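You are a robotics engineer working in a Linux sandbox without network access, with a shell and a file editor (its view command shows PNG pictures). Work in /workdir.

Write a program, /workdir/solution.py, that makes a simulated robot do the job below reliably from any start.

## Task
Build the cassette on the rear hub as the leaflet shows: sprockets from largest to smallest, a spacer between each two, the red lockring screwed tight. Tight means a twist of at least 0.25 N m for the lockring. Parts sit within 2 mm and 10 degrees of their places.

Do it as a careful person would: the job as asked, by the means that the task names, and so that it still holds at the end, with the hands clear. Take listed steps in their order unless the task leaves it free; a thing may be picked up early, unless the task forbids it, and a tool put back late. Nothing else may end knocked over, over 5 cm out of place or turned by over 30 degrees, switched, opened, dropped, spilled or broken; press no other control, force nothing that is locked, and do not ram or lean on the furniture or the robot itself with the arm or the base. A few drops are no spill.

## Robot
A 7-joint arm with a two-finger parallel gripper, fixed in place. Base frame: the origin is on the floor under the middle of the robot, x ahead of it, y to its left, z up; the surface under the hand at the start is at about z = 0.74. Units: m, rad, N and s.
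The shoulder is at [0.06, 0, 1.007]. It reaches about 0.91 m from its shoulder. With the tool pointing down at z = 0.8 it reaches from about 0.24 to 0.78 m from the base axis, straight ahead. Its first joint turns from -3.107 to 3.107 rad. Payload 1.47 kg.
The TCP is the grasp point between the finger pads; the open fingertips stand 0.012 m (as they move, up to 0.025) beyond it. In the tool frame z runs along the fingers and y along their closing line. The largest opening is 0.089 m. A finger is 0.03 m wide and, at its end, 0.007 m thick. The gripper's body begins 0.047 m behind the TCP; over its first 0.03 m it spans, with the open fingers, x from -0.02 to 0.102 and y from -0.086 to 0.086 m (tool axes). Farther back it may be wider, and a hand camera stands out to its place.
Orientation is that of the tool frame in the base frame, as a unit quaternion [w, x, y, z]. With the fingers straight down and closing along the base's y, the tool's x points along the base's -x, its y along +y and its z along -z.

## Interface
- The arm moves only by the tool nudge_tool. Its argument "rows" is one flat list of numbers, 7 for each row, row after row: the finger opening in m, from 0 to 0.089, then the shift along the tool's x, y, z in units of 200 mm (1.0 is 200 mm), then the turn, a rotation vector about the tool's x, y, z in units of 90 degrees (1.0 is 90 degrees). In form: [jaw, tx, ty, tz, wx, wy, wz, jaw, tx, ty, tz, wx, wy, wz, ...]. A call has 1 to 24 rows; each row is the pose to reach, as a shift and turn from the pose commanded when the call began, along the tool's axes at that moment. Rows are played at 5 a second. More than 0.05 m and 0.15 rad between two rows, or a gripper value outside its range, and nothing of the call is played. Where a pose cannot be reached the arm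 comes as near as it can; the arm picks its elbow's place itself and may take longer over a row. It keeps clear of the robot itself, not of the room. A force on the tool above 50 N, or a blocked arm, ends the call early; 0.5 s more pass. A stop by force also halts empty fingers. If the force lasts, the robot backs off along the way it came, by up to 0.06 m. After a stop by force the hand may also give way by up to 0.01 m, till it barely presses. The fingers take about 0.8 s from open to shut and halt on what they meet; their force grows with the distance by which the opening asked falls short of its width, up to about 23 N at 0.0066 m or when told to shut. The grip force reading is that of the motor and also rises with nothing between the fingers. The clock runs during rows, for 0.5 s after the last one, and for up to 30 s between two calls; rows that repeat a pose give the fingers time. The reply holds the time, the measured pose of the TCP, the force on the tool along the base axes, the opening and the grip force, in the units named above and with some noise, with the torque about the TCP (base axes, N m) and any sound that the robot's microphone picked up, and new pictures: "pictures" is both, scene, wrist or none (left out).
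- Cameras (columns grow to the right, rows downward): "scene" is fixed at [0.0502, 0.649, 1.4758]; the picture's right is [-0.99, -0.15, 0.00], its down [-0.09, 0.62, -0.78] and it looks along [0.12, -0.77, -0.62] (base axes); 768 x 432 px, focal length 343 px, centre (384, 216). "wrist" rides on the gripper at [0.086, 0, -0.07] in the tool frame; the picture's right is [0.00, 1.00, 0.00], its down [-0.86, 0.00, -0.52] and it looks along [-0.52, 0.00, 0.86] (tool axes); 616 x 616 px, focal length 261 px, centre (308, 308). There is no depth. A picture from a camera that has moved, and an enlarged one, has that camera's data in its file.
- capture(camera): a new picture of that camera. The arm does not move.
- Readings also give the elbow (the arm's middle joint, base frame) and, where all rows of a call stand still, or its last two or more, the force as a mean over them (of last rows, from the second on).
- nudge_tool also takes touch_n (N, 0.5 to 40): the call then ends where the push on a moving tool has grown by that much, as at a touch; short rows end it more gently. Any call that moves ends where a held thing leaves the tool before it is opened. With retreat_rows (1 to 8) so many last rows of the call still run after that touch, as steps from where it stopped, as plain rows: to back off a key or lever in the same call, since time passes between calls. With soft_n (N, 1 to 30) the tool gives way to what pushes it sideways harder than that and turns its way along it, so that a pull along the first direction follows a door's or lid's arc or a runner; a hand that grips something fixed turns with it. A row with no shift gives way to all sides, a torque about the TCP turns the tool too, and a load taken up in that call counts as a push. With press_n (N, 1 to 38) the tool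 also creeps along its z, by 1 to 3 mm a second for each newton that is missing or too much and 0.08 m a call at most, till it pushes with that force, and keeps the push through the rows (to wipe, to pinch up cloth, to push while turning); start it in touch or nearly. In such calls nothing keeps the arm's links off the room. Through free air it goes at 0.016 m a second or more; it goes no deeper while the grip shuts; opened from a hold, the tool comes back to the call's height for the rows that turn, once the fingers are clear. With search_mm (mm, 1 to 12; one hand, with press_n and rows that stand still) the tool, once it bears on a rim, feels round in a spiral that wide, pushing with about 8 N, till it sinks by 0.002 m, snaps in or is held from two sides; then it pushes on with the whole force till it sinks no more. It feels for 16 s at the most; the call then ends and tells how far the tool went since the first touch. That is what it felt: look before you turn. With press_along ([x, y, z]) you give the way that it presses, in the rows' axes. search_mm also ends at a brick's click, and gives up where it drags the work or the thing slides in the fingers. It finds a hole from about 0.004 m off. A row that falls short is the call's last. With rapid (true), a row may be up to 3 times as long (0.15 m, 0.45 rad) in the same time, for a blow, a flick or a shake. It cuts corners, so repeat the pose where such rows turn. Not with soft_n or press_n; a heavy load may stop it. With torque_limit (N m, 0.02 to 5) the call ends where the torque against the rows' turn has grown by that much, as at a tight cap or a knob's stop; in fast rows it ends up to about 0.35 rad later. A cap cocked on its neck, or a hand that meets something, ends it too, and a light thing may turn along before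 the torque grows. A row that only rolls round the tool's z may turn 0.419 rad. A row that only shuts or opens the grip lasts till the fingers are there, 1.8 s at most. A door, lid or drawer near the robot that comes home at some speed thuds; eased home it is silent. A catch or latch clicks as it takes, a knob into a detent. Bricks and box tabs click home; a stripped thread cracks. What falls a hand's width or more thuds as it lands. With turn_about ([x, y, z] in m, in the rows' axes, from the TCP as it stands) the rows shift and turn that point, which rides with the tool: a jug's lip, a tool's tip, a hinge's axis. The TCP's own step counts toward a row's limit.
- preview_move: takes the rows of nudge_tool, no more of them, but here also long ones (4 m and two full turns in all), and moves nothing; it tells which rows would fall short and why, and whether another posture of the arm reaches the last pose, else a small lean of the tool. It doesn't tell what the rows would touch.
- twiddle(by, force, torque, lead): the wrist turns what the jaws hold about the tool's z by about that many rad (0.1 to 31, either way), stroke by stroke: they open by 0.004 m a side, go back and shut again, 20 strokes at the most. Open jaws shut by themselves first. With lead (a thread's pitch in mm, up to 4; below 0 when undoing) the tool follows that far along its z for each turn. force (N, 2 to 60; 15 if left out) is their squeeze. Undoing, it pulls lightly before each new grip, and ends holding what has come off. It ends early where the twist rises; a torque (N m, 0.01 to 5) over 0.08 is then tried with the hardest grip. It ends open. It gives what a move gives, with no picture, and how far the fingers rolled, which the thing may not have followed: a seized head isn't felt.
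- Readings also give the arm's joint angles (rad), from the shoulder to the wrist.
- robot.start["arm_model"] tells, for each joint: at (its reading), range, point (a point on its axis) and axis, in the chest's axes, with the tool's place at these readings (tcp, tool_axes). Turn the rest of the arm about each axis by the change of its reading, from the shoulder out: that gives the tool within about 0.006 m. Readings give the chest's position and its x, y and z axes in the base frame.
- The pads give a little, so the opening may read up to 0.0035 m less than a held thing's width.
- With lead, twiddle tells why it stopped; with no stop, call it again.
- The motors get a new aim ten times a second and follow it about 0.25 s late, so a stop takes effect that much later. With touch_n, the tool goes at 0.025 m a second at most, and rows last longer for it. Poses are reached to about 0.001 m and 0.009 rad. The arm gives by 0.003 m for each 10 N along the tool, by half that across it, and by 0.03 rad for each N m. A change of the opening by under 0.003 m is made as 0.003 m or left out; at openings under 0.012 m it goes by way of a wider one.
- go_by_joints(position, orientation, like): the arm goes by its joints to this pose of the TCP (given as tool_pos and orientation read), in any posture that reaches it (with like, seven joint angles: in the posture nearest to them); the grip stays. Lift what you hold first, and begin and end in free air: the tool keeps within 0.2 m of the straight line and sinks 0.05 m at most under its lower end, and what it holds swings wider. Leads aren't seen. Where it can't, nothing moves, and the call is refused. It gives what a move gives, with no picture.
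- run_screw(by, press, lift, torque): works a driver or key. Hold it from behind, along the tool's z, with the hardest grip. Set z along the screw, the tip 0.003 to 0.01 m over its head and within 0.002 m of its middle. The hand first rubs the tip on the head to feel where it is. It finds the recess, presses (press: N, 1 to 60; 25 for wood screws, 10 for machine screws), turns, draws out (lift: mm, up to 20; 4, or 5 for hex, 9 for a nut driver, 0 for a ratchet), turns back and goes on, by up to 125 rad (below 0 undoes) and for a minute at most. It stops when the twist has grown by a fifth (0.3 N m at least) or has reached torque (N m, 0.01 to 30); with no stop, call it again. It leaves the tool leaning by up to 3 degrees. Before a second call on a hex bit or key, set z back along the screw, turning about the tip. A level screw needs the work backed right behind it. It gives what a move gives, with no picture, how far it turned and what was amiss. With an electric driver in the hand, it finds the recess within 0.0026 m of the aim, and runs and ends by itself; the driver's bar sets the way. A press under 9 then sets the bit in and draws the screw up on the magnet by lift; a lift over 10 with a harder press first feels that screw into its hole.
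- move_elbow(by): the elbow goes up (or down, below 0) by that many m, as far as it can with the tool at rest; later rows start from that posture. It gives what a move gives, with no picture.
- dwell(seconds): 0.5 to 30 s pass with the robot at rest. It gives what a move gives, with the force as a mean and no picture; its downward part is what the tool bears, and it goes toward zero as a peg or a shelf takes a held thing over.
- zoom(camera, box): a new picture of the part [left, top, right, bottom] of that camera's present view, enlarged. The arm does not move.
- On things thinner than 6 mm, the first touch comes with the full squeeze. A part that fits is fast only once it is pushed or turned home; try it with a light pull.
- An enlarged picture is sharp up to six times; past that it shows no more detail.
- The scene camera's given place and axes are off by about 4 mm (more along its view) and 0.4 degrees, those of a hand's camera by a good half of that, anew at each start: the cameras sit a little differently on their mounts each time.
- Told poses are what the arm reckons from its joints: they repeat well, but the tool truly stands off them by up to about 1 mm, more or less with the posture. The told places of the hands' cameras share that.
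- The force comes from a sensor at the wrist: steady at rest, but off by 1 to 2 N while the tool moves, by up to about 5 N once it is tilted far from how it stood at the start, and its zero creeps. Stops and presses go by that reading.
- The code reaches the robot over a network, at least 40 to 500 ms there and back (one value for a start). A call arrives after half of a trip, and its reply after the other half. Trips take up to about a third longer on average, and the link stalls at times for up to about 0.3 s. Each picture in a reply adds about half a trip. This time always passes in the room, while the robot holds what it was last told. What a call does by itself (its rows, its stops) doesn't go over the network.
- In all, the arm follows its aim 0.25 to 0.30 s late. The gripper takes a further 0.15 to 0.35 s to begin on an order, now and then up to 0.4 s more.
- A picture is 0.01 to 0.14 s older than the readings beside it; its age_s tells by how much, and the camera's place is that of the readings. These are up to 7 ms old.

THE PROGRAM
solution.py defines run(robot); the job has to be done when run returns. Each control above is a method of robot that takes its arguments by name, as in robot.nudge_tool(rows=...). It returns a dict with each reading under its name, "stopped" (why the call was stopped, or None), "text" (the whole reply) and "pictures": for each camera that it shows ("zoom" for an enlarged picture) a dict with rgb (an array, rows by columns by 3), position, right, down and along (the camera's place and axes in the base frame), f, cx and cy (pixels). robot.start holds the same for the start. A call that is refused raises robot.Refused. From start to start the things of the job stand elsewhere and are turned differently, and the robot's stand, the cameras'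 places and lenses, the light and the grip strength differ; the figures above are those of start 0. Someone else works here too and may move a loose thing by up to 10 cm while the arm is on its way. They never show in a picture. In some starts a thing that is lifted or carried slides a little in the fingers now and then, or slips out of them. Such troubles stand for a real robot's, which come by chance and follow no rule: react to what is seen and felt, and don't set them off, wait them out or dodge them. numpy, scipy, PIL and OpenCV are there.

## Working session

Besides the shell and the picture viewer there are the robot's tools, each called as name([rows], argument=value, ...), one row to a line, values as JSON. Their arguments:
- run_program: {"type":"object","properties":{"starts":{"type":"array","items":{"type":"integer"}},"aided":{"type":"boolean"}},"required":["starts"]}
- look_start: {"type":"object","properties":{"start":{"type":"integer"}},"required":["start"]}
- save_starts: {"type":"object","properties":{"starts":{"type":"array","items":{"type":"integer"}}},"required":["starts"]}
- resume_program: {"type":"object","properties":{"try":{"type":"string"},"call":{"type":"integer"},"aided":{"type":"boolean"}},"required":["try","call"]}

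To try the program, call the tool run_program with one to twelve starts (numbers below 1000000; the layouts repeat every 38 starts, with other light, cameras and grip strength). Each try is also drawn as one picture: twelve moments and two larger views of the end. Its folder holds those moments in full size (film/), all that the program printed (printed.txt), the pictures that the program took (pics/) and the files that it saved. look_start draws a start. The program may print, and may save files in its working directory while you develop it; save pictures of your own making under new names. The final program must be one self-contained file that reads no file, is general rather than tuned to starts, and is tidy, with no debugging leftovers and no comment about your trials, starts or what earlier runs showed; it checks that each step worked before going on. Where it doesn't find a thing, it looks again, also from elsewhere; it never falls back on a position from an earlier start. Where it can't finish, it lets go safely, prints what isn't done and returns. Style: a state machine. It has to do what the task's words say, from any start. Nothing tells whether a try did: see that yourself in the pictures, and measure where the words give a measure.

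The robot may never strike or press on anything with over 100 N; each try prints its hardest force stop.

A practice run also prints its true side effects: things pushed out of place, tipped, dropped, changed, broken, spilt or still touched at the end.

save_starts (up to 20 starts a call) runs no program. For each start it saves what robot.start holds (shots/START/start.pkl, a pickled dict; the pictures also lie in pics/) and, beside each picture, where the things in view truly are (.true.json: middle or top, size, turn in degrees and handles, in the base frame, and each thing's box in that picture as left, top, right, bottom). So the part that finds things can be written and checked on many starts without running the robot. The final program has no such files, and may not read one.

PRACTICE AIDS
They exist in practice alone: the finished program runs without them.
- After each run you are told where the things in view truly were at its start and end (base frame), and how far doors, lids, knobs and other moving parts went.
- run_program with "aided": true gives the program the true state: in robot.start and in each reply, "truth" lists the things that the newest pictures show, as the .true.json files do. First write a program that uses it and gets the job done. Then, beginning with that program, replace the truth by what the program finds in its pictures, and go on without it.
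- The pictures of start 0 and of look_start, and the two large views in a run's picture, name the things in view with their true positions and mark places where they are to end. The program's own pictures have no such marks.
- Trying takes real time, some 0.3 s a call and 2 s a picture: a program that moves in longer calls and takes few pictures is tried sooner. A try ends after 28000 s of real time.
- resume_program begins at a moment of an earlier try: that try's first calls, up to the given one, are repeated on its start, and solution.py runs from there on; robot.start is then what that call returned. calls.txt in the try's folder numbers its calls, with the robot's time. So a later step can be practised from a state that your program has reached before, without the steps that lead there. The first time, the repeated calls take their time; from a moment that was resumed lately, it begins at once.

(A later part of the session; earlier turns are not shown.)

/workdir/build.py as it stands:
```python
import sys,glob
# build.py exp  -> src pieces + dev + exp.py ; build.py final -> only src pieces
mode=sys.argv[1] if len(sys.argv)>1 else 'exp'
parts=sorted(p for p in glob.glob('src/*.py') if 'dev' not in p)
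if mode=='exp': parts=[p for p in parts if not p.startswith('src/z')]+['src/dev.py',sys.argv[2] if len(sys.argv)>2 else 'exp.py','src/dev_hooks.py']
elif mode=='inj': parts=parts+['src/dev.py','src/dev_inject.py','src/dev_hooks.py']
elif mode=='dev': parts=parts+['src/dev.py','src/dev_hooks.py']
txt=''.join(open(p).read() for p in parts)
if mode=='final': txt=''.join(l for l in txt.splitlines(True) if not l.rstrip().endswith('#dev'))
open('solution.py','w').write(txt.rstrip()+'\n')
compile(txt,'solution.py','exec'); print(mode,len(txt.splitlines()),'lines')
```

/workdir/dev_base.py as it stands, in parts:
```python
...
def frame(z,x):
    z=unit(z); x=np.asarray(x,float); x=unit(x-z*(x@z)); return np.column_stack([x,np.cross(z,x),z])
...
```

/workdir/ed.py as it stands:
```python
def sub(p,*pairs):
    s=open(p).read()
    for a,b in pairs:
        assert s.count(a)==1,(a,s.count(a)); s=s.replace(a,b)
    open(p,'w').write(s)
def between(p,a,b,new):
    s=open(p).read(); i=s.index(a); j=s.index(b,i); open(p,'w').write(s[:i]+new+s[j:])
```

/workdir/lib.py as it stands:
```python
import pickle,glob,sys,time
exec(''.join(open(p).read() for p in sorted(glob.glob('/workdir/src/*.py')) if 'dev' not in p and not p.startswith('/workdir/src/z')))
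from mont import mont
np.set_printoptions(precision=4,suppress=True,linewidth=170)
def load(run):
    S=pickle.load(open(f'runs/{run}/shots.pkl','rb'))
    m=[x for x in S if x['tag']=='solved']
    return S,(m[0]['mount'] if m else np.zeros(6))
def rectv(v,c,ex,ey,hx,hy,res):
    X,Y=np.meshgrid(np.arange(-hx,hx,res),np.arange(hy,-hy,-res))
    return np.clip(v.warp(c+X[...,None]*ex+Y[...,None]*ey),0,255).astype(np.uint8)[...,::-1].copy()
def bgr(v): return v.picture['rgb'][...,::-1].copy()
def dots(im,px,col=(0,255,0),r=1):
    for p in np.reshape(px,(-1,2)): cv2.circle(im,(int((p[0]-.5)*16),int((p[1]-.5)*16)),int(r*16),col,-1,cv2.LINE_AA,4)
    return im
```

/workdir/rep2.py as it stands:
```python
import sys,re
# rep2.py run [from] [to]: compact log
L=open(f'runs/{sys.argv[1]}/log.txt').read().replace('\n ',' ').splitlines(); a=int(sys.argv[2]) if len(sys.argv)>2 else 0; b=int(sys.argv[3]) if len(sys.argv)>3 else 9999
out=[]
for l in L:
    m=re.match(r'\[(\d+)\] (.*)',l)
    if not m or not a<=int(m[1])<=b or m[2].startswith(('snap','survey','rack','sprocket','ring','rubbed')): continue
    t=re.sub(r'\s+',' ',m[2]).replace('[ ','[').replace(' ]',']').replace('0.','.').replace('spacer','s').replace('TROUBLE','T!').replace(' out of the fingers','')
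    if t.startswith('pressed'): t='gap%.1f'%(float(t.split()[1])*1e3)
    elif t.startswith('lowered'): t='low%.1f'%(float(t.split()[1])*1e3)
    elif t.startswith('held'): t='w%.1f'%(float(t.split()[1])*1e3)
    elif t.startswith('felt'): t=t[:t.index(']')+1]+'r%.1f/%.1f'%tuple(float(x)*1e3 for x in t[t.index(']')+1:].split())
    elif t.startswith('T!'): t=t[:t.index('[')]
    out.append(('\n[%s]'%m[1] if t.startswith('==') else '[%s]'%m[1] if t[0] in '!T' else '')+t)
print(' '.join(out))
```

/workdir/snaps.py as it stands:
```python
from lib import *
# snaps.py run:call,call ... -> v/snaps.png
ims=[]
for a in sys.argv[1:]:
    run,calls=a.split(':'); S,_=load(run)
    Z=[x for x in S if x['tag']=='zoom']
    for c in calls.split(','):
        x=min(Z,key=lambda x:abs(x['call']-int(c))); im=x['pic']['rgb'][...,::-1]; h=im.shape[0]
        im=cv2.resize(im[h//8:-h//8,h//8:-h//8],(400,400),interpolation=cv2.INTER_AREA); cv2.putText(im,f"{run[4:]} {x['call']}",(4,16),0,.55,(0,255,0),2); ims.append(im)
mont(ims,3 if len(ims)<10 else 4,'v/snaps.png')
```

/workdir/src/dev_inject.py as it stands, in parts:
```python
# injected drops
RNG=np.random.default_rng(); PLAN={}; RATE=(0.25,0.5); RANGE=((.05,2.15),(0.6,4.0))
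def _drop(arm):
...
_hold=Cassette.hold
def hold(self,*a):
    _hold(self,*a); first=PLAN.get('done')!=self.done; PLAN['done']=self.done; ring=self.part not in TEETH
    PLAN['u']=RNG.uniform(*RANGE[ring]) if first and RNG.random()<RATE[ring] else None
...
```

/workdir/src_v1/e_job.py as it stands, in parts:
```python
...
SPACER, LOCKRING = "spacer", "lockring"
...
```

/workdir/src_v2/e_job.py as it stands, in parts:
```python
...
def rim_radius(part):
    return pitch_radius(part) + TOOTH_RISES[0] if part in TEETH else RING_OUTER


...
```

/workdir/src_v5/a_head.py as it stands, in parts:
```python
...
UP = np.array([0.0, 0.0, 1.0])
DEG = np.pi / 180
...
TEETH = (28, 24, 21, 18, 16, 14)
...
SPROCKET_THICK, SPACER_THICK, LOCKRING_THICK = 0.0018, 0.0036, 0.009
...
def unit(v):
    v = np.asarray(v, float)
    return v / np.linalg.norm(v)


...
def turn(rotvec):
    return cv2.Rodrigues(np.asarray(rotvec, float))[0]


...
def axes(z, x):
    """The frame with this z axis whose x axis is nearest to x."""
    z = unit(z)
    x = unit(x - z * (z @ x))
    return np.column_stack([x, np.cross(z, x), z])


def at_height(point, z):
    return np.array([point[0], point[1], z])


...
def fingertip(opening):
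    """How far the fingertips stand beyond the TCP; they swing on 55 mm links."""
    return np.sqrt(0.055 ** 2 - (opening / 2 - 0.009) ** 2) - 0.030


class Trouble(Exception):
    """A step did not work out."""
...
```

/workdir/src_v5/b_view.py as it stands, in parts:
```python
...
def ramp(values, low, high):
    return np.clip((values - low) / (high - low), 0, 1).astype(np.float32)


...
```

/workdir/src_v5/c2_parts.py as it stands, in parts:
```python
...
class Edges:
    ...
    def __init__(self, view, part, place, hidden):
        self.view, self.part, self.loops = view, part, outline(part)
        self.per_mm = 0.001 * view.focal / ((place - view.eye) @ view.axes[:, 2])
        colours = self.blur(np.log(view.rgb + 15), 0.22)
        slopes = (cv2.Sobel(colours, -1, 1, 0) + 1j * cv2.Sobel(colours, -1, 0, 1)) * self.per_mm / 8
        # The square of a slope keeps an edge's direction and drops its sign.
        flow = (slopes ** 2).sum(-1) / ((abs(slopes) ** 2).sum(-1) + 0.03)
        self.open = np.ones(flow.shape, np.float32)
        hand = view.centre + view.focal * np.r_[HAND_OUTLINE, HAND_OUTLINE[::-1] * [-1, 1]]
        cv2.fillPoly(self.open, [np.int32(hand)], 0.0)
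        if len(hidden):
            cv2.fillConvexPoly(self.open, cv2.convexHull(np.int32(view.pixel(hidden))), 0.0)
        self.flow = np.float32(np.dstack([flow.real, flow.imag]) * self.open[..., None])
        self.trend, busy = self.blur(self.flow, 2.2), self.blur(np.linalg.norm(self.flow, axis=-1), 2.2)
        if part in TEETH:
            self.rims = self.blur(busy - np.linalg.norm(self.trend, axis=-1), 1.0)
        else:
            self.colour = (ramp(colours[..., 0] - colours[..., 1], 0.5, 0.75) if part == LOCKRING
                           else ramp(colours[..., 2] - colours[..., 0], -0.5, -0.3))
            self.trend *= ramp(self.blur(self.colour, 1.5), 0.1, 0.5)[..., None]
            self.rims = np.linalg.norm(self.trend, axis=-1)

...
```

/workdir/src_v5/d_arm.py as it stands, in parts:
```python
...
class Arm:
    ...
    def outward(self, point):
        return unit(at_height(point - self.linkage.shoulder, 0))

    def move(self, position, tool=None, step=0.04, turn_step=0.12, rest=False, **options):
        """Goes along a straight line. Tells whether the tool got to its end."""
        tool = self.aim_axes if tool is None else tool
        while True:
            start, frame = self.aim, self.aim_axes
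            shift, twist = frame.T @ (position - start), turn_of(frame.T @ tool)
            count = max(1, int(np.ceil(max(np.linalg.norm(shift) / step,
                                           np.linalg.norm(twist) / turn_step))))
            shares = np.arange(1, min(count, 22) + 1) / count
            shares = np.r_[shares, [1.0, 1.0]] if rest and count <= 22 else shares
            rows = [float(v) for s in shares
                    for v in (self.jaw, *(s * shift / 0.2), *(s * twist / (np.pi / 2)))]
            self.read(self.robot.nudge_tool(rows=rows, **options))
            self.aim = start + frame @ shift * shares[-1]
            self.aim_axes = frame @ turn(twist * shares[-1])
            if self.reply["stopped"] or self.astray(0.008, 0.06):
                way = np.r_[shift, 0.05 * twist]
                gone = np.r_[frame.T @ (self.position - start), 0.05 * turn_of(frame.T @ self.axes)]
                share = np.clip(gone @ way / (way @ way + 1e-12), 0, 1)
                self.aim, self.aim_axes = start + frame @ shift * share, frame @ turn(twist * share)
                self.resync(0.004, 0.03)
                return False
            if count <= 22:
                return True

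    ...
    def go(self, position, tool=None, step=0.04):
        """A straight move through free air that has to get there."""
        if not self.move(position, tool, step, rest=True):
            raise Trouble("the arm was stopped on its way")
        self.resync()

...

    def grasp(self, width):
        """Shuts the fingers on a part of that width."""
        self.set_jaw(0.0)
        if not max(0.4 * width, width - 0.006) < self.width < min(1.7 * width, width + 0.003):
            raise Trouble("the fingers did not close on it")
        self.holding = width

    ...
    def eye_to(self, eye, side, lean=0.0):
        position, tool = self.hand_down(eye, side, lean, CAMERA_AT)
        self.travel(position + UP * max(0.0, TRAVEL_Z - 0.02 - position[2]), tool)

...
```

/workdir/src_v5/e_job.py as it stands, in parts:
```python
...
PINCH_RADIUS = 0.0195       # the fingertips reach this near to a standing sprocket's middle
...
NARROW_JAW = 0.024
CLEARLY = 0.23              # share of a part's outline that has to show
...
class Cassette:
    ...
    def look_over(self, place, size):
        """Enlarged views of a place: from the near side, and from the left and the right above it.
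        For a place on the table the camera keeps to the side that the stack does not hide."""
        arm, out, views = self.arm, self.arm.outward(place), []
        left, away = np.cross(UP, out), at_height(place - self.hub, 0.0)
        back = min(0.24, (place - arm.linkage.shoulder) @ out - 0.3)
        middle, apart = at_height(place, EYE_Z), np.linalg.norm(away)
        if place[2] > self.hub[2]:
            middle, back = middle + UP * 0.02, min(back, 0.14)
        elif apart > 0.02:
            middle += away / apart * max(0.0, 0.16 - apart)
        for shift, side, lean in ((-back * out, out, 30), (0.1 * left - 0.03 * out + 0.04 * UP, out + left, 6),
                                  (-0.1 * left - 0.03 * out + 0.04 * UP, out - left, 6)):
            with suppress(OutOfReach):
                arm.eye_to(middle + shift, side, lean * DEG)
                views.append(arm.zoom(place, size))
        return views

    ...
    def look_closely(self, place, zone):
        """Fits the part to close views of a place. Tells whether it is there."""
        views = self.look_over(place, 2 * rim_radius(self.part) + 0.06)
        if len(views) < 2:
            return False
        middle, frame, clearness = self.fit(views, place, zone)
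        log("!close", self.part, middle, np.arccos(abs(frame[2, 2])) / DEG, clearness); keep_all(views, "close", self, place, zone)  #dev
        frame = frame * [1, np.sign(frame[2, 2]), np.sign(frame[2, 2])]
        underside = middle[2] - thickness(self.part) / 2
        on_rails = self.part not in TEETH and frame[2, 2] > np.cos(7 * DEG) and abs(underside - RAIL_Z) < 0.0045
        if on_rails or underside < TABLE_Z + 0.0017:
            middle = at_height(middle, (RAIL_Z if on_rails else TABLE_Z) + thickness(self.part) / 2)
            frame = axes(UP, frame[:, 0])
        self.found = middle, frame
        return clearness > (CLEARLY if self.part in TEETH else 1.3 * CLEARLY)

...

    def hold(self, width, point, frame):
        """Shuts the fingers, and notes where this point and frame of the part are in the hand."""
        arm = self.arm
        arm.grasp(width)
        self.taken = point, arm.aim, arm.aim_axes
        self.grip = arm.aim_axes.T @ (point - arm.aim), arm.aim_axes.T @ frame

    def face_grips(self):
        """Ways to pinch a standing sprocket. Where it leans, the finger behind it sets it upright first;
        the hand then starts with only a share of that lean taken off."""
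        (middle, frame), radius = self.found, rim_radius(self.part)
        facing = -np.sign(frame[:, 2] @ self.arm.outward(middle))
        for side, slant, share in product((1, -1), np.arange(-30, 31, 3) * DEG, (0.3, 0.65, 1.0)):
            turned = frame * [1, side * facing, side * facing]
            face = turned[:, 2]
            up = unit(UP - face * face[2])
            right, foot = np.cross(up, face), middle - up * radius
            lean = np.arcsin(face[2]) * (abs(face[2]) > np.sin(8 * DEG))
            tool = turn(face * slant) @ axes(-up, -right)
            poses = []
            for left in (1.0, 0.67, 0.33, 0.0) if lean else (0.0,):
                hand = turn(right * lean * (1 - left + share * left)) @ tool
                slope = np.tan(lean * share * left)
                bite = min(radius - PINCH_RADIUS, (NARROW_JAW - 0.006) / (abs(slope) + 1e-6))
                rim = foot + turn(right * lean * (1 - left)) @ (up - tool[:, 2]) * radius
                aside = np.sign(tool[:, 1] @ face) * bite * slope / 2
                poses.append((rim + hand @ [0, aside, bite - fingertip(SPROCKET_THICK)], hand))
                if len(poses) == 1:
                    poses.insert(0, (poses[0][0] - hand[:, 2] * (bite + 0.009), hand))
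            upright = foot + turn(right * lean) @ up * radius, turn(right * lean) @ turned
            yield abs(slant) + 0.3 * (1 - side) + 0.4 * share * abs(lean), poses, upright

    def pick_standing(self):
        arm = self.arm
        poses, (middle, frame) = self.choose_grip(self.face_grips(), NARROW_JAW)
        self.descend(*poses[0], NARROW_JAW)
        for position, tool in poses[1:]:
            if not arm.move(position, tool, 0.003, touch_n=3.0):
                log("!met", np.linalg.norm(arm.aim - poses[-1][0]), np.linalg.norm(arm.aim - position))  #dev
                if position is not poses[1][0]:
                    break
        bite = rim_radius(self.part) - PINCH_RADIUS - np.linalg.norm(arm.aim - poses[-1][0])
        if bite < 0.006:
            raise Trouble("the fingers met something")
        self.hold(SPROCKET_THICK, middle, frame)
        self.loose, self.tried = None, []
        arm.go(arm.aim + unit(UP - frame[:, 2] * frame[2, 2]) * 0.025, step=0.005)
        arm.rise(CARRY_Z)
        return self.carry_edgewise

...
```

```bash
cd /workdir; python3 - <<'EOF'
from ed import *
p='src/e_job.py'
between(p,"    def face_grips(self):","    def pick_standing(",'''    def face_grips(self):
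        """Ways to pinch a standing sprocket. Where it leans, the finger behind it first raises it
        by a share of that lean, until it is in line with the hand."""
        (middle, frame), radius = self.found, rim_radius(self.part)
        facing = -np.sign(frame[:, 2] @ self.arm.outward(middle))
        for side, slant, share in product((1, -1), np.arange(-30, 31, 3) * DEG, (0.15, 0.4, 0.7, 1.0)):
            turned = frame * [1, side * facing, side * facing]
            face = turned[:, 2]
            up = unit(UP - face * face[2])
            right, foot = np.cross(up, face), middle - up * radius
            swing = share * np.arcsin(face[2]) * (abs(face[2]) > np.sin(8 * DEG))
            tool, raised = turn(face * slant) @ axes(-up, -right), turn(right * swing)
            hand, poses = raised @ tool, []
            for left in (1.0, 0.67, 0.33, 0.0) if swing else (0.0,):
                slope = np.tan(swing * left)
                bite = min(radius - PINCH_RADIUS, (NARROW_JAW - 0.006) / (abs(slope) + 1e-6))
                rim = foot + turn(right * swing * (1 - left)) @ (up - tool[:, 2]) * radius
                aside = np.sign(tool[:, 1] @ face) * bite * slope / 2
                poses.append((rim + hand @ [0, aside, bite - fingertip(SPROCKET_THICK)], hand))
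                if len(poses) == 1:
                    poses.insert(0, (poses[0][0] - hand[:, 2] * (bite + 0.009), hand))
            cost = abs(slant) + 0.3 * (1 - side) + 0.4 * abs(swing)
            yield cost, poses, (foot + raised @ up * radius, raised @ turned)

''')
sub(p,('''        self.hold(SPROCKET_THICK, middle, frame)
        self.loose, self.tried = None, []
        arm.go(arm.aim + unit(UP - frame[:, 2] * frame[2, 2]) * 0.025, step=0.005)
''','''        self.hold(SPROCKET_THICK, middle, frame, skew=0.012 if len(poses) > 2 else 0.0)
        arm.go(arm.aim + unit(UP - frame[:, 2] * frame[2, 2]) * 0.025, step=0.005)
        if arm.width > 1.7 * SPROCKET_THICK:
            raise Trouble("it is held askew")
        self.loose, self.tried = None, []
'''),
('''    def hold(self, width, point, frame):''','''    def hold(self, width, point, frame, skew=0.0):'''),
("        arm.grasp(width)\n","        arm.grasp(width, skew)\n"))
sub('src/d_arm.py',('''    def grasp(self, width):
        """Shuts the fingers on a part of that width."""''','''    def grasp(self, width, skew):
        """Shuts the fingers on a part of that width; it may be wider by skew if it stands aslant."""'''),
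("< min(1.7 * width, width + 0.003):","< min(1.7 * width, width + 0.003) + skew:"))
sub('src/c2_parts.py',('''            self.colour = (ramp(colours[..., 0] - colours[..., 1], 0.5, 0.75) if part == LOCKRING
                           else ramp(colours[..., 2] - colours[..., 0], -0.5, -0.3))
''','''            red, green, blue = colours.transpose(2, 0, 1)
            self.colour = (ramp(red - green, 0.5, 0.75) if part == LOCKRING
                           else ramp(blue - red, -0.5, -0.3) * ramp(np.exp(green), 190, 140))
'''))
sub('src/dev_inject.py',("def hold(self,*a):\n    _hold(self,*a);","def hold(self,*a,**k):\n    _hold(self,*a,**k);"),("RATE=(0.25,0.5)","RATE=(0.7,0.0)"),("RANGE=((.05,2.15)","RANGE=((.05,1.6)"))
EOF
mkdir -p cases_old; mv cases/table_neg* cases_old/; python3 t13.py make 054; ls cases | cut -d_ -f1-3 | sort | uniq -c; python3 t13.py 'hub*054'; python3 t13.py 'table_*_c_054'; python3 t7.py 2>&1 | tail -3 | cut -c1-300
```

```text
     31 hub_neg_w
     12 hub_pos_c
     17 hub_pos_w
     16 table_neg_c
     14 table_neg_w
     30 table_pos_c
     25 table_pos_w
pos 12 bad 0 good scores [0.46 0.48 0.49 0.49 0.56 0.56 0.58 0.58 0.59 0.59 0.59 0.6 ] neg top [0.17 0.15 0.15 0.15 0.14 0.14 0.14 0.13]
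4/128 454 c s 9 0.31 none [155. 147. -93.]  10s
4/128 478 c s 9 0.32 none [155. 147. -93.]  11s
4/128 502 c s 9 0.31 none [153. 146. -90.]  11s
4/128 512 c s 9 0.35 none [ 160.  150. -102.]  12s
4/128 536 c s 9 0.31 none [152. 145. -89.]  12s
4/128 601 c s 9 0.31 none [152. 145. -88.]  10s
4/128 611 c s 9 0.36 none [ 161.  150. -102.]  11s
4/128 676 c s 9 0.31 none [156. 144. -93.]  11s
4/128 700 c s 9 0.31 none [154. 146. -91.]  12s
4/159 583 c s 9 0.26 none [187. 117. -92.]  12s
pos 13 bad 0 good scores [0.47 0.48 0.48 0.49 0.5  0.5  0.5  0.5  0.5  0.51 0.61 0.62] neg top [0.36 0.35 0.32 0.31 0.31 0.31 0.31 0.31]
29 sp:l6,s0 lo:l12,s0 1s
30 sp:l0,s-75 1s
33 lo:l6,s0 1s
```

View /workdir/v/m.png

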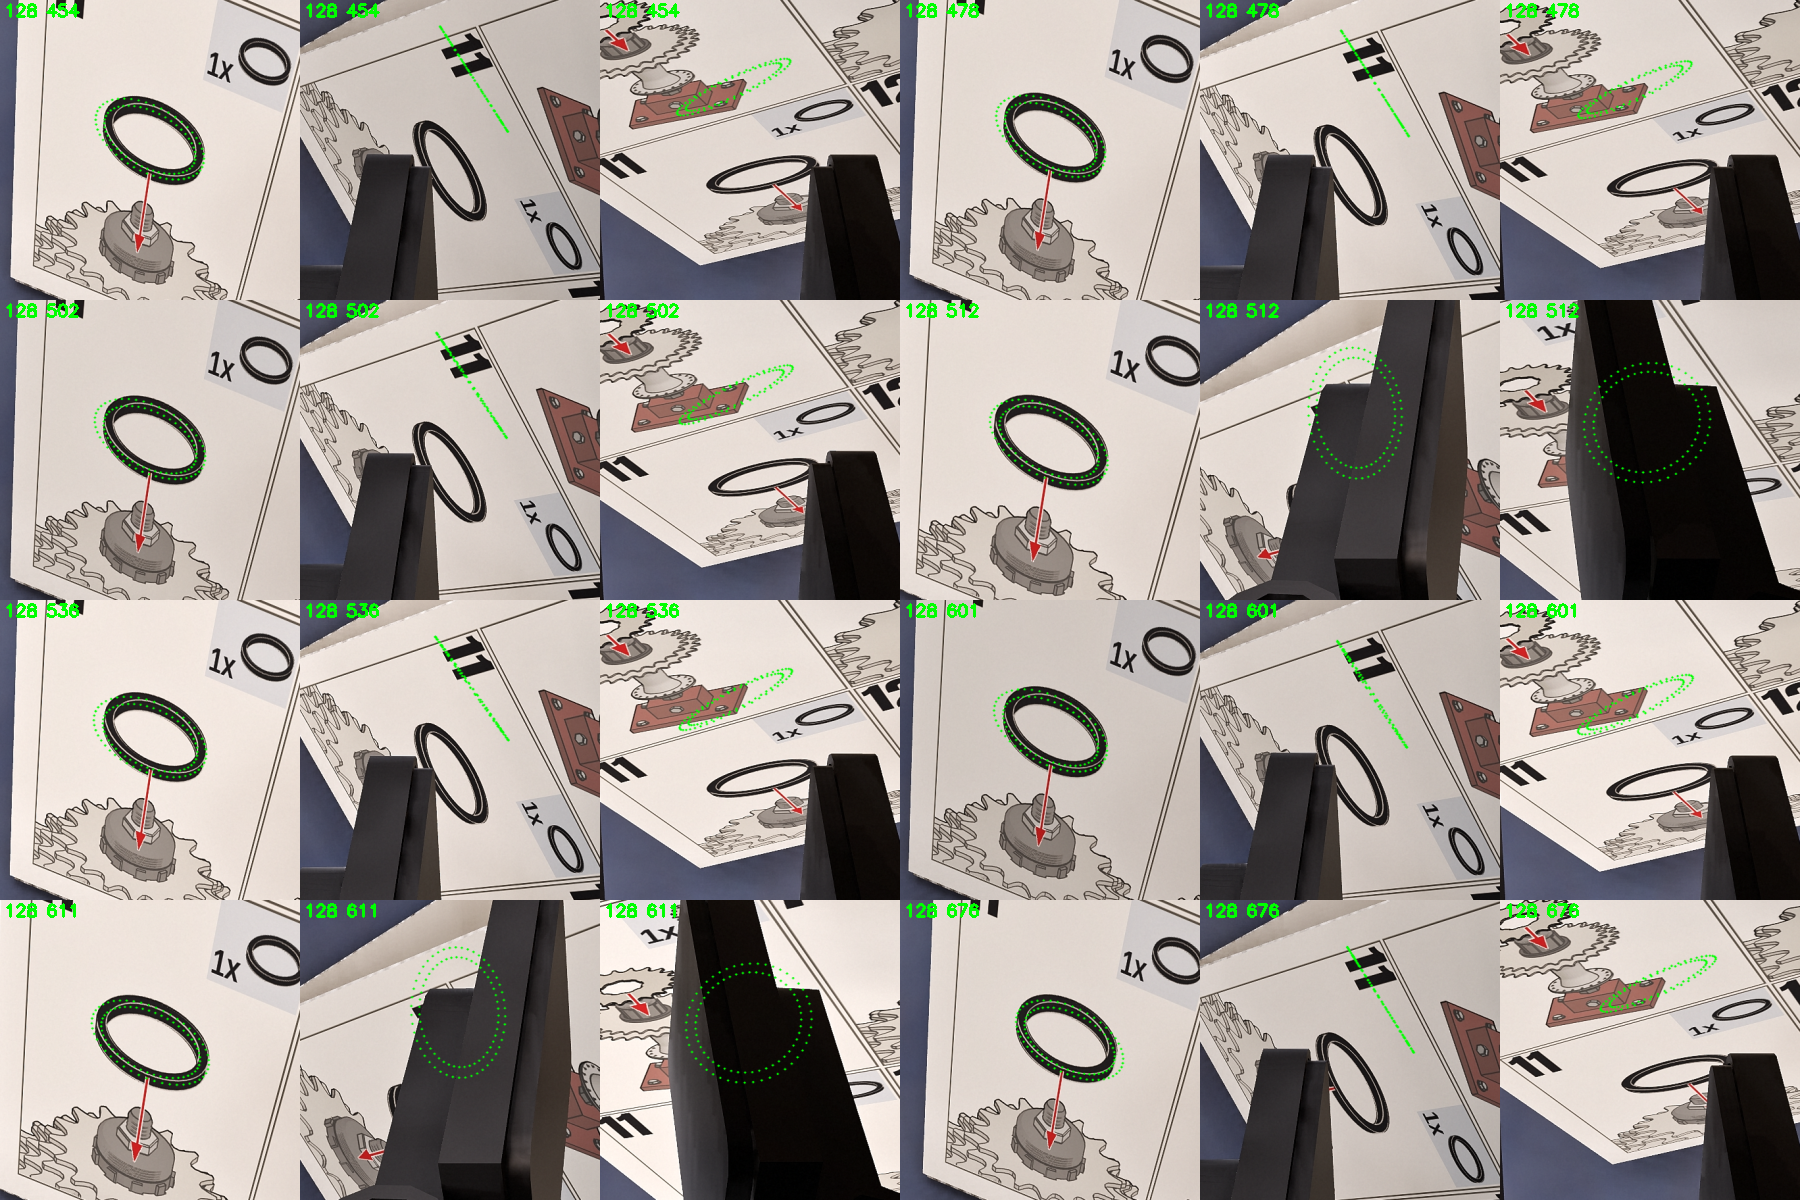

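```bash
cd /workdir; python3 - <<'EOF'
from ed import *
p='src/e_job.py'
sub(p,('''        return clearness > (CLEARLY if self.part in TEETH else 1.3 * CLEARLY)''','''        return clearness > CLEARLY * (1.0 if self.part in TEETH else 1.3 if place[2] > self.hub[2] else 1.7)'''),
('''            middle += away / apart * max(0.0, 0.16 - apart)
''','''            middle += away / apart * max(0.0, 0.16 - apart)
        middle -= out * max(0.0, (middle - arm.linkage.shoulder) @ out - 0.68)
'''),
('''        for shift, side, lean in ((-back * out, out, 30), (0.1 * left - 0.03 * out + 0.04 * UP, out + left, 6),
                                  (-0.1 * left - 0.03 * out + 0.04 * UP, out - left, 6)):
            with suppress(OutOfReach):
                arm.eye_to(middle + shift, side, lean * DEG)
''','''        above = middle - 0.03 * out + 0.04 * UP
        for eye, side, lean in ((at_height(place - back * out, middle[2]), out, 30),
                                (above + 0.1 * left, out + left, 6), (above - 0.1 * left, out - left, 6)):
            with suppress(OutOfReach):
                arm.eye_to(eye, side, lean * DEG)
'''))
EOF
python3 build.py inj
```

```text
inj 1649 lines
```

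run_program(starts=[135,92,105,144,147,121], aided=true)

```text
start 135: the program ran to its end; ended at 1509 s after 619 calls; force stops 0; side effects: none; picture: runs/055_start135/film.png
truly, at the start (base frame, m): twenty-eight tooth sprocket middle [0.315, 0.596, 0.806], turned -11.0 degrees; sprocket spacer middle [0.49, 0.312, 0.759], turned -41.0 degrees; twenty-four tooth sprocket middle [0.192, 0.618, 0.798], turned -11.0 degrees; sprocket spacer middle [0.547, 0.263, 0.759], turned -41.0 degrees; twenty-one tooth sprocket middle [0.183, 0.569, 0.793], turned -11.0 degrees; sprocket spacer middle [0.604, 0.214, 0.759], turned -41.0 degrees; eighteen tooth sprocket middle [0.306, 0.547, 0.787], turned -11.0 degrees; sprocket spacer middle [0.54, 0.369, 0.759], turned -41.0 degrees; sixteen tooth sprocket middle [0.298, 0.5, 0.783], turned -10.0 degrees; sprocket spacer middle [0.596, 0.32, 0.759], turned -41.0 degrees; fourteen tooth sprocket middle [0.175, 0.522, 0.779], turned -10.0 degrees; lockring middle [0.653, 0.272, 0.761], turned -41.0 degrees; spacer board middle [0.572, 0.292, 0.748], turned -41.0 degrees
truly, at the end (base frame, m): twenty-eight tooth sprocket middle [0.502, 0.502, 0.859], turned -127.0 degrees; twenty-four tooth sprocket middle [0.502, 0.502, 0.864], turned -165.0 degrees; twenty-one tooth sprocket middle [0.502, 0.502, 0.87], turned -165.0 degrees; eighteen tooth sprocket middle [0.502, 0.502, 0.875], turned -166.0 degrees; sixteen tooth sprocket middle [0.502, 0.502, 0.881], turned 72.0 degrees; fourteen tooth sprocket middle [0.502, 0.502, 0.886], turned 32.0 degrees; lockring middle [0.502, 0.502, 0.892], turned 67.0 degrees; leaflet middle [0.649, 0.669, 0.873], turned -35.0 degrees; spacer board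 middle [0.572, 0.292, 0.748], turned -41.0 degrees; sprocket rack middle [0.246, 0.558, 0.751], turned -11.0 degrees
28-tooth sprocket: it slipped out of the fingers (test)
28-tooth sprocket: it slipped out of the fingers
28-tooth sprocket: the fingers did not close on it
16-tooth sprocket: it slipped out of the fingers (test)
14-tooth sprocket: it slipped out of the fingers (test)
The cassette is built and its lockring is tight.

start 92: the program ran to its end; ended at 1457 s after 620 calls; force stops 0; side effects: cs cog21 was dropped, not set down; cs cog28 was dropped, not set down; picture: runs/055_start92/film.png
truly, at the start (base frame, m): twenty-eight tooth sprocket middle [0.8, 0.073, 0.806], turned -64.0 degrees; sprocket spacer middle [0.607, -0.296, 0.759], turned -122.0 degrees; twenty-four tooth sprocket middle [0.745, 0.185, 0.798], turned -64.0 degrees; sprocket spacer middle [0.567, -0.36, 0.759], turned -122.0 degrees; twenty-one tooth sprocket middle [0.701, 0.163, 0.793], turned -64.0 degrees; sprocket spacer middle [0.527, -0.423, 0.759], turned -122.0 degrees; eighteen tooth sprocket middle [0.757, 0.051, 0.787], turned -64.0 degrees; sprocket spacer middle [0.671, -0.337, 0.759], turned -122.0 degrees; sixteen tooth sprocket middle [0.713, 0.03, 0.783], turned -63.0 degrees; sprocket spacer middle [0.632, -0.4, 0.759], turned -122.0 degrees; fourteen tooth sprocket middle [0.658, 0.142, 0.779], turned -63.0 degrees; lockring middle [0.592, -0.464, 0.761], turned -122.0 degrees
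truly, at the end (base frame, m): twenty-eight tooth sprocket middle [0.71, -0.15, 0.859], turned 69.0 degrees; twenty-four tooth sprocket middle [0.71, -0.15, 0.864], turned 149.0 degrees; twenty-one tooth sprocket middle [0.71, -0.15, 0.87], turned 150.0 degrees; eighteen tooth sprocket middle [0.71, -0.15, 0.875], turned 148.0 degrees; sixteen tooth sprocket middle [0.71, -0.15, 0.881], turned 148.0 degrees; fourteen tooth sprocket middle [0.71, -0.15, 0.886], turned 148.0 degrees; lockring middle [0.71, -0.15, 0.892], turned 4.0 degrees; leaflet middle [0.986, -0.137, 0.873], turned -95.0 degrees; sprocket rack middle [0.728, 0.108, 0.751], turned -62.0 degrees; spacer board middle [0.6, -0.38, 0.748], turned -122.0 degrees
28-tooth sprocket: it slipped out of the fingers (test)
28-tooth sprocket: it slipped out of the fingers
28-tooth sprocket: the fingers did not close on it
28-tooth sprocket: the fingers did not close on it
21-tooth sprocket: it slipped out of the fingers (test)
18-tooth sprocket: it slipped out of the fingers (test)
14-tooth sprocket: it slipped out of the fingers (test)
The cassette is built and its lockring is tight.

start 105: the program ran to its end; ended at 1754 s after 722 calls; force stops 0; side effects: none; picture: runs/055_start105/film.png
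truly, at the start (base frame, m): twenty-eight tooth sprocket middle [0.584, 0.023, 0.806], turned -80.0 degrees; sprocket spacer middle [0.53, -0.348, 0.759], turned -65.0 degrees; twenty-four tooth sprocket middle [0.561, 0.146, 0.798], turned -80.0 degrees; sprocket spacer middle [0.562, -0.416, 0.759], turned -65.0 degrees; twenty-one tooth sprocket middle [0.512, 0.136, 0.793], turned -80.0 degrees; sprocket spacer middle [0.594, -0.484, 0.759], turned -65.0 degrees; eighteen tooth sprocket middle [0.536, 0.014, 0.787], turned -80.0 degrees; sprocket spacer middle [0.598, -0.315, 0.759], turned -65.0 degrees; sixteen tooth sprocket middle [0.488, 0.005, 0.783], turned -79.0 degrees; sprocket spacer middle [0.631, -0.383, 0.759], turned -65.0 degrees; fourteen tooth sprocket middle [0.465, 0.128, 0.779], turned -79.0 degrees; lockring middle [0.663, -0.451, 0.761], turned -65.0 degrees
truly, at the end (base frame, m): twenty-eight tooth sprocket middle [0.66, -0.15, 0.859], turned 150.0 degrees; twenty-four tooth sprocket middle [0.66, -0.15, 0.864], turned 149.0 degrees; twenty-one tooth sprocket middle [0.66, -0.15, 0.87], turned -92.0 degrees; eighteen tooth sprocket middle [0.66, -0.15, 0.875], turned -172.0 degrees; sixteen tooth sprocket middle [0.66, -0.15, 0.881], turned 149.0 degrees; fourteen tooth sprocket middle [0.66, -0.15, 0.886], turned 29.0 degrees; lockring middle [0.66, -0.15, 0.892], turned -15.0 degrees; leaflet middle [0.941, -0.145, 0.873], turned -88.0 degrees; spacer board middle [0.597, -0.399, 0.748], turned -64.0 degrees; sprocket rack middle [0.523, 0.069, 0.751], turned -81.0 degrees
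28-tooth sprocket: it slipped out of the fingers (test)
21-tooth sprocket: it slipped out of the fingers (test)
21-tooth sprocket: it slipped out of the fingers
21-tooth sprocket: the fingers did not close on it
spacer: it has shifted in the fingers
spacer: it has shifted in the fingers
18-tooth sprocket: it slipped out of the fingers (test)
16-tooth sprocket: it slipped out of the fingers (test)
14-tooth sprocket: it slipped out of the fingers (test)
lockring: it slipped out of the fingers
lockring: it has shifted in the fingers
The cassette is built and its lockring is tight.

start 144: the program ran to its end; ended at 1640 s after 647 calls; force stops 0; side effects: none; picture: runs/055_start144/film.png
truly, at the start (base frame, m): twenty-eight tooth sprocket middle [0.565, 0.08, 0.806], turned -118.0 degrees; sprocket spacer middle [0.482, -0.083, 0.759], turned -64.0 degrees; twenty-four tooth sprocket middle [0.623, 0.191, 0.798], turned -118.0 degrees; sprocket spacer middle [0.515, -0.15, 0.759], turned -64.0 degrees; twenty-one tooth sprocket middle [0.579, 0.214, 0.793], turned -118.0 degrees; sprocket spacer middle [0.548, -0.218, 0.759], turned -64.0 degrees; eighteen tooth sprocket middle [0.521, 0.103, 0.787], turned -118.0 degrees; sprocket spacer middle [0.55, -0.05, 0.759], turned -64.0 degrees; sixteen tooth sprocket middle [0.479, 0.126, 0.783], turned -118.0 degrees; sprocket spacer middle [0.583, -0.117, 0.759], turned -64.0 degrees; fourteen tooth sprocket middle [0.537, 0.236, 0.779], turned -118.0 degrees; lockring middle [0.616, -0.184, 0.761], turned -64.0 degrees; spacer board middle [0.549, -0.134, 0.748], turned -64.0 degrees
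truly, at the end (base frame, m): twenty-eight tooth sprocket middle [0.66, 0.0, 0.859], turned 150.0 degrees; twenty-four tooth sprocket middle [0.66, 0.0, 0.864], turned -131.0 degrees; twenty-one tooth sprocket middle [0.66, 0.0, 0.87], turned -133.0 degrees; eighteen tooth sprocket middle [0.66, 0.0, 0.875], turned 150.0 degrees; sixteen tooth sprocket middle [0.66, 0.0, 0.881], turned -173.0 degrees; fourteen tooth sprocket middle [0.66, 0.001, 0.886], turned -170.0 degrees; lockring middle [0.66, 0.0, 0.892], turned 19.0 degrees; leaflet middle [0.863, -0.105, 0.873], turned -90.0 degrees; sprocket rack middle [0.595, 0.142, 0.755], turned -117.0 degrees; spacer board middle [0.549, -0.133, 0.748], turned -64.0 degrees
24-tooth sprocket: it slipped out of the fingers (test)
24-tooth sprocket: it is held askew
21-tooth sprocket: it slipped out of the fingers (test)
21-tooth sprocket: the fingers did not close on it
21-tooth sprocket: the fingers did not close on it
16-tooth sprocket: it slipped out of the fingers (test)
16-tooth sprocket: it slipped out of the fingers
14-tooth sprocket: it slipped out of the fingers (test)
The cassette is built and its lockring is tight.

start 147: the program ran to its end; ended at 1364 s after 539 calls; force stops 0; side effects: none; picture: runs/055_start147/film.png
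truly, at the start (base frame, m): twenty-eight tooth sprocket middle [0.606, 0.037, 0.806], turned -61.0 degrees; sprocket spacer middle [0.553, -0.305, 0.759], turned -104.0 degrees; twenty-four tooth sprocket middle [0.545, 0.146, 0.798], turned -61.0 degrees; sprocket spacer middle [0.534, -0.378, 0.759], turned -104.0 degrees; twenty-one tooth sprocket middle [0.502, 0.121, 0.793], turned -61.0 degrees; sprocket spacer middle [0.516, -0.45, 0.759], turned -104.0 degrees; eighteen tooth sprocket middle [0.564, 0.013, 0.787], turned -61.0 degrees; sprocket spacer middle [0.627, -0.324, 0.759], turned -104.0 degrees; sixteen tooth sprocket middle [0.521, -0.011, 0.783], turned -60.0 degrees; sprocket spacer middle [0.608, -0.397, 0.759], turned -104.0 degrees; fourteen tooth sprocket middle [0.46, 0.098, 0.779], turned -60.0 degrees; lockring middle [0.589, -0.469, 0.761], turned -104.0 degrees; spacer board middle [0.571, -0.387, 0.748], turned -104.0 degrees
truly, at the end (base frame, m): twenty-eight tooth sprocket middle [0.61, -0.15, 0.859], turned 149.0 degrees; twenty-four tooth sprocket middle [0.61, -0.15, 0.864], turned 149.0 degrees; twenty-one tooth sprocket middle [0.61, -0.15, 0.87], turned 149.0 degrees; eighteen tooth sprocket middle [0.61, -0.15, 0.875], turned -90.0 degrees; sixteen tooth sprocket middle [0.61, -0.15, 0.881], turned 149.0 degrees; fourteen tooth sprocket middle [0.61, -0.15, 0.886], turned 150.0 degrees; lockring middle [0.61, -0.15, 0.892], turned -17.0 degrees; leaflet middle [0.868, -0.092, 0.873], turned -77.0 degrees; sprocket rack middle [0.536, 0.066, 0.751], turned -60.0 degrees; spacer board middle [0.571, -0.387, 0.748], turned -104.0 degrees
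28-tooth sprocket: it slipped out of the fingers
spacer: it has shifted in the fingers
spacer: it has shifted in the fingers
18-tooth sprocket: it slipped out of the fingers (test)
16-tooth sprocket: it slipped out of the fingers (test)
The cassette is built and its lockring is tight.

start 121: the program ran to its end; ended at 1683 s after 641 calls; force stops 0; side effects: none; picture: runs/055_start121/film.png
truly, at the start (base frame, m): twenty-eight tooth sprocket middle [0.559, 0.444, 0.806], turned -86.0 degrees; sprocket spacer middle [0.548, 0.113, 0.759], turned -98.0 degrees; twenty-four tooth sprocket middle [0.548, 0.568, 0.798], turned -86.0 degrees; sprocket spacer middle [0.537, 0.039, 0.759], turned -98.0 degrees; twenty-one tooth sprocket middle [0.499, 0.564, 0.793], turned -86.0 degrees; sprocket spacer middle [0.527, -0.035, 0.759], turned -98.0 degrees; eighteen tooth sprocket middle [0.51, 0.44, 0.787], turned -86.0 degrees; sprocket spacer middle [0.623, 0.102, 0.759], turned -98.0 degrees; sixteen tooth sprocket middle [0.462, 0.436, 0.783], turned -85.0 degrees; sprocket spacer middle [0.613, 0.028, 0.759], turned -98.0 degrees; fourteen tooth sprocket middle [0.451, 0.56, 0.779], turned -85.0 degrees; lockring middle [0.602, -0.046, 0.761], turned -98.0 degrees
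truly, at the end (base frame, m): twenty-eight tooth sprocket middle [0.61, 0.3, 0.859], turned -170.0 degrees; twenty-four tooth sprocket middle [0.61, 0.3, 0.864], turned -171.0 degrees; twenty-one tooth sprocket middle [0.61, 0.3, 0.87], turned -171.0 degrees; eighteen tooth sprocket middle [0.61, 0.3, 0.875], turned -52.0 degrees; sixteen tooth sprocket middle [0.61, 0.3, 0.881], turned -93.0 degrees; fourteen tooth sprocket middle [0.61, 0.3, 0.886], turned 69.0 degrees; lockring middle [0.61, 0.3, 0.892], turned 65.0 degrees; leaflet middle [0.832, 0.236, 0.873], turned -93.0 degrees; sprocket rack middle [0.525, 0.499, 0.751], turned -85.0 degrees; spacer board middle [0.575, 0.033, 0.748], turned -98.0 degrees
28-tooth sprocket: it slipped out of the fingers (test)
24-tooth sprocket: it slipped out of the fingers (test)
21-tooth sprocket: it slipped out of the fingers (test)
18-tooth sprocket: it slipped out of the fingers (test)
16-tooth sprocket: it slipped out of the fingers (test)
14-tooth sprocket: it slipped out of the fingers (test)
The cassette is built and its lockring is tight.
```

```bash
cd /workdir; rm -rf src_v6; cp -r src src_v6; grep -H "DROP" runs/055_start*/log.txt | sed 's/runs.055_start//; s/.log.txt//' | awk '{printf "%s %s z%s | ", $1,$3,$6}'; echo; python3 rep2.py 055_start92 15 130 | cut -c1-330;  python3 rep2.py 055_start92 235 300 | cut -c1-330; echo; python3 rep2.py 055_start144 75 260 | cut -c1-330; grep "rack " runs/055_start144/log.txt
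```

```text
105:[30] 0.4 z0.9369] | 105:[179] 1.2425 z0.9926] | 105:[358] 1.4052 z-0.0069 | 105:[454] 0.8382 z-0.0018 | 105:[528] 0.9108 z1.0137] | 121:[30] 0.9669 z1.0247] | 121:[123] 0.1249 z0.8882] | 121:[220] 0.6379 z0.9689] | 121:[331] 0.3951 z0.9301] | 121:[415] 1.1197 z1.0004] | 121:[512] 1.3348 z0.9779] | 135:[31] 1.2524 z0.9965] | 135:[371] 1.4597 z0.998 | 135:[468] 1.3247 z0.9924] | 144:[92] 0.9326 z1.0187] | 144:[207] 0.6232 z0.9587] | 144:[403] 0.797 z0.9935] | 144:[521] 1.4287 z0.9727] | 147:[286] 0.9733 z1.0254] | 147:[366] 0.6255 z-0.0106 | 92:[32] 0.8755 z1.0107] | 92:[250] 0.5917 z0.9611] | 92:[351] 1.5304 z1.013 | 92:[504] 0.4394 z0.9277] | 
hub [.7099 -.1487 .8524] 1.0821 [.0001 .0014 -.002 -.0031 .0016 -.0006] .0001 6 
[19]== part 28 grip [.1326 -.1661 -.9772] 116.1158 .027 [32]!DROP .8755 [.7933 .0811 1.0107] [32]T! pick_standing it slipped (test)  
[33]== part 28 [39]!true [([.849, .106, .753], 12)] [45]!glimpse 28 [.8478 .1071 .7541] .6569 [49]!close 28 [.8476 .1071 .7549] 12.0151 .7183 grip [.4015 .0156 -.9157] 11.414 .0283 w40.6 [58]T! carry_flat it slipped  gap-7.2 gap-7.3 [76]!true [([.776, -.043, .755], 166)] [82]!glimpse 28 [.7749 -.042 .7554] .6344 [86]!close 28 [.
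[95]== part 28 [97]!true [([.792, -.033, .755], 166)] [101]!close 28 [.7916 -.0317 .7568] 13.7122 .7137 grip [.2994 .0635 -.952] -22.1592 .0124 [106]T! pick_lying the fingers did not close on it  
[109]== part 28 [111]!true [([.793, -.033, .755], 166)] [115]!close 28 [.7921 -.032 .7567] 13.7241 .6847 grip [.0869 -.3569 -.9301] -69.9686 .0099 w41.0 low46.4 low43.6
gap0.2 
[239]== part 21 grip [.053 .0275 -.9982] 117.4328 .0313 [250]!DROP .5917 [.6953 .1626 .9611] [250]T! pick_standing it slipped (test)  
[252]== part 21 [258]!true [] [264]!glimpse 21 [.6723 .1512 .7923] .4999 [268]!close 21 [.672 .1509 .792] 42.5834 .5265 grip [.2176 .1141 -.9693] 117.6608 .0168 low52.4 on the axle low49.0 felt [1.5 -. -.6]r12.6/0.4 low28.1

gap-0.4 
[81]== part 24 grip [.0391 -.0205 -.999] 62.2845 .021 [92]!DROP .9326 [.6201 .1916 1.0187] [92]T! pick_standing it slipped (test)  
[93]== part 24 [99]!true [([.597, .205, .804], 125)] [103]!glimpse 24 [.5973 .2046 .8033] .3905 [107]!close 24 [.5973 .2047 .8035] 54.8374 .5305 grip [.4407 -.2326 -.867] 62.171 .0072 [115]T! pick_standing it is held askew  
[123]== part 24 [125]!true [([.62, .197, .781], 150)] [129]!close 24 [.6198 .1969 .7807] 29.8498 .5299 grip [.0869 -.0268 -.9959] 154.105 .0116 w34.3 low47.0 low44.1 gap0.3 
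[151]== part s grip [. . -1.] -63.0 .0327 w41.1 low49.3 felt [-.6 .7 .]r13.1/0.2 low19.8 gap-0.2 
[182]== part 21 [188]!true [([.592, .209, .793], 141)] [192]!glimpse 21 [.5921 .2084 .7933] .4399 [196]!close 21 [.5923 .2084 .7923] 39.0846 .5243 grip [-.0681 .0239 -.9974] 15.7746 .0129 w28.7 [207]!DROP .6232 [.635 .2225 .9587] [207]T! pick_lying it slipped (test)  
[209]== part 21 [215]!true [([.63, .221, .767], 177)] [219]!glimpse 21 [.6304 .2209 .7676] .7309 [223]!close 21 [.6303 .221 .7669] 3.1471 .7319 grip [-.1938 .3428 -.9192] -53.6626 .0203 [229]T! pick_lying the fingers did not close on it  
[232]== part 21 [234]!true [([.634, .225, .767], 177)] [238]!close 21 [.6338 .2244 .7669] 3.8409 .7321 grip [.3022 .3317 -.8937] 56.5578 .0095 [244]T! pick_lying the fingers did not close on it  
[247]== part 21 [249]!true [([.639, .221, .767], 177)] [253]!close 21 [.639 .2211 .7676] 3.1847 .7388 grip [.4569 -.1189 -.8815] 166.1109 .0093 w28.1
[19] rack [0.55  0.154 0.75 ] 4.2412
[95] rack [0.55  0.154 0.75 ] 4.2412
[184] rack [0.598 0.142 0.75 ] 4.2412
[211] rack [0.598 0.142 0.75 ] 4.2412
[314] rack [0.594 0.142 0.75 ] 4.2412
[407] rack [0.598 0.142 0.75 ] 4.2412
[506] rack [0.598 0.142 0.75 ] 4.2412
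```

```bash
cd /workdir; f(){ awk -v a=$2 -v b=$3 '$1>=a && $1<=b' runs/$1/trace.txt | sed 's/nudge_tool/n/; s/ J .*\]//; s/T \[[^]]*\] //' | cut -c1-${4:-190}; echo; }; f 055_start144 109 123; python3 snaps.py 055_start144:106,107,128,129 2>&1 | tail -1; grep -l "dropped" runs/*/printed.txt 2>/dev/null | head -3
```

```text
109 n {'touch_n': 3.0} (20, [24.0, -0.0, -49.7, 86.5, 0.0, 0.0, 0.0]) -> 253.0 [0.5574, 0.2259, 0.8751] F [0.2, -0.4, 0.8] w 0.024 J   
110 n {'touch_n': 3.0} (14, [24.0, 0.0, 0.0, 40.9, 0.0, 0.0, 0.0]) -> 256.7 [0.5751, 0.2159, 0.8403] F [0.1, 0.0, 0.7] w 0.024 J   
111 n {'touch_n': 3.0} (1, [24.0, -0.0, 2.6, -0.2, 0.0, 0.0, 0.0]) -> 257.8 [0.5775, 0.2153, 0.8413] F [0.2, -0.3, 0.7] w 0.024 J   
112 n {'touch_n': 3.0} (1, [24.0, 0.0, 2.7, -0.1, 0.0, 0.0, 0.0]) -> 258.9 [0.5798, 0.2142, 0.8424] F [-0.2, 0.1, 0.6] w 0.024 J   
113 n {'touch_n': 3.0} (1, [24.0, -0.0, 2.6, -0.0, 0.0, 0.0, 0.0]) -> 260.1 [0.5812, 0.213, 0.8435] F [-0.2, -0.2, 0.2] w 0.024 J   
114 n {} (3, [0.0, 0.0, 0.0, 0.0, 0.0, 0.0, 0.0]) -> 266.3 [0.581, 0.2134, 0.8439] F [-1.11, 0.59, 0.59] w 0.0124 J   
115 n {} (7, [0.0, 0.0, -0.0, -25.0, 0.0, 0.0, 0.0]) -> 268.6 [0.5704, 0.2187, 0.8643] F [0.07, -0.48, -3.75] w 0.0053 J   
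116 n {} (9, [0.0, 0.0, 81.5, -144.3, 0.0, 0.0, 0.0]) -> 271.4 [0.5695, 0.2195, 1.0305] F [0.19, -0.38, -0.98] w 0.0036 J   
117 go_by_joints {}  -> 272.8 [0.5816, 0.2124, 1.0301] F [0.2, -0.3, -1.0] w 0.0036  
118 n {'touch_n': 3.0} (22, [0.0, -0.0, -53.5, 93.1, 0.0, 0.0, 0.0]) -> 278.0 [0.5812, 0.2127, 0.9227] F [0.3, -0.5, -1.1] w 0.0036 J   
119 n {'touch_n': 3.0} (9, [0.0, -0.0, -21.9, 38.1, 0.0, 0.0, 0.0]) -> 280.7 [0.5815, 0.2128, 0.8784] F [0.2, -0.4, -1.0] w 0.0036 J   
120 n {'touch_n': 3.0} (18, [0.0, -0.0, -17.4, 30.3, 0.0, 0.0, 0.0]) -> 285.0 [0.5819, 0.2141, 0.8526] F [-0.6, -0.4, 1.9] w 0.0036 J  stopped in row 17: the force on the tool changed by as 
121 n {} (3, [13.6, 0.0, 0.0, 0.0, 0.0, 0.0, 0.0]) -> 286.9 [0.5815, 0.2135, 0.8518] F [-0.1, -0.27, 0.81] w 0.0136 J   
122 n {} (8, [13.6, 0.0, 0.0, -50.0, 0.0, 0.0, 0.0]) -> 289.4 [0.5591, 0.2245, 0.8951] F [0.1, -0.38, 0.44] w 0.0136 J   
123 n {} (7, [13.6, -0.2, 52.2, -91.0, 0.0, 0.0, 0.0]) -> 291.7 [0.5591, 0.2247, 1.0002] F [0.38, -0.42, 0.66] w 0.0136 J   
```

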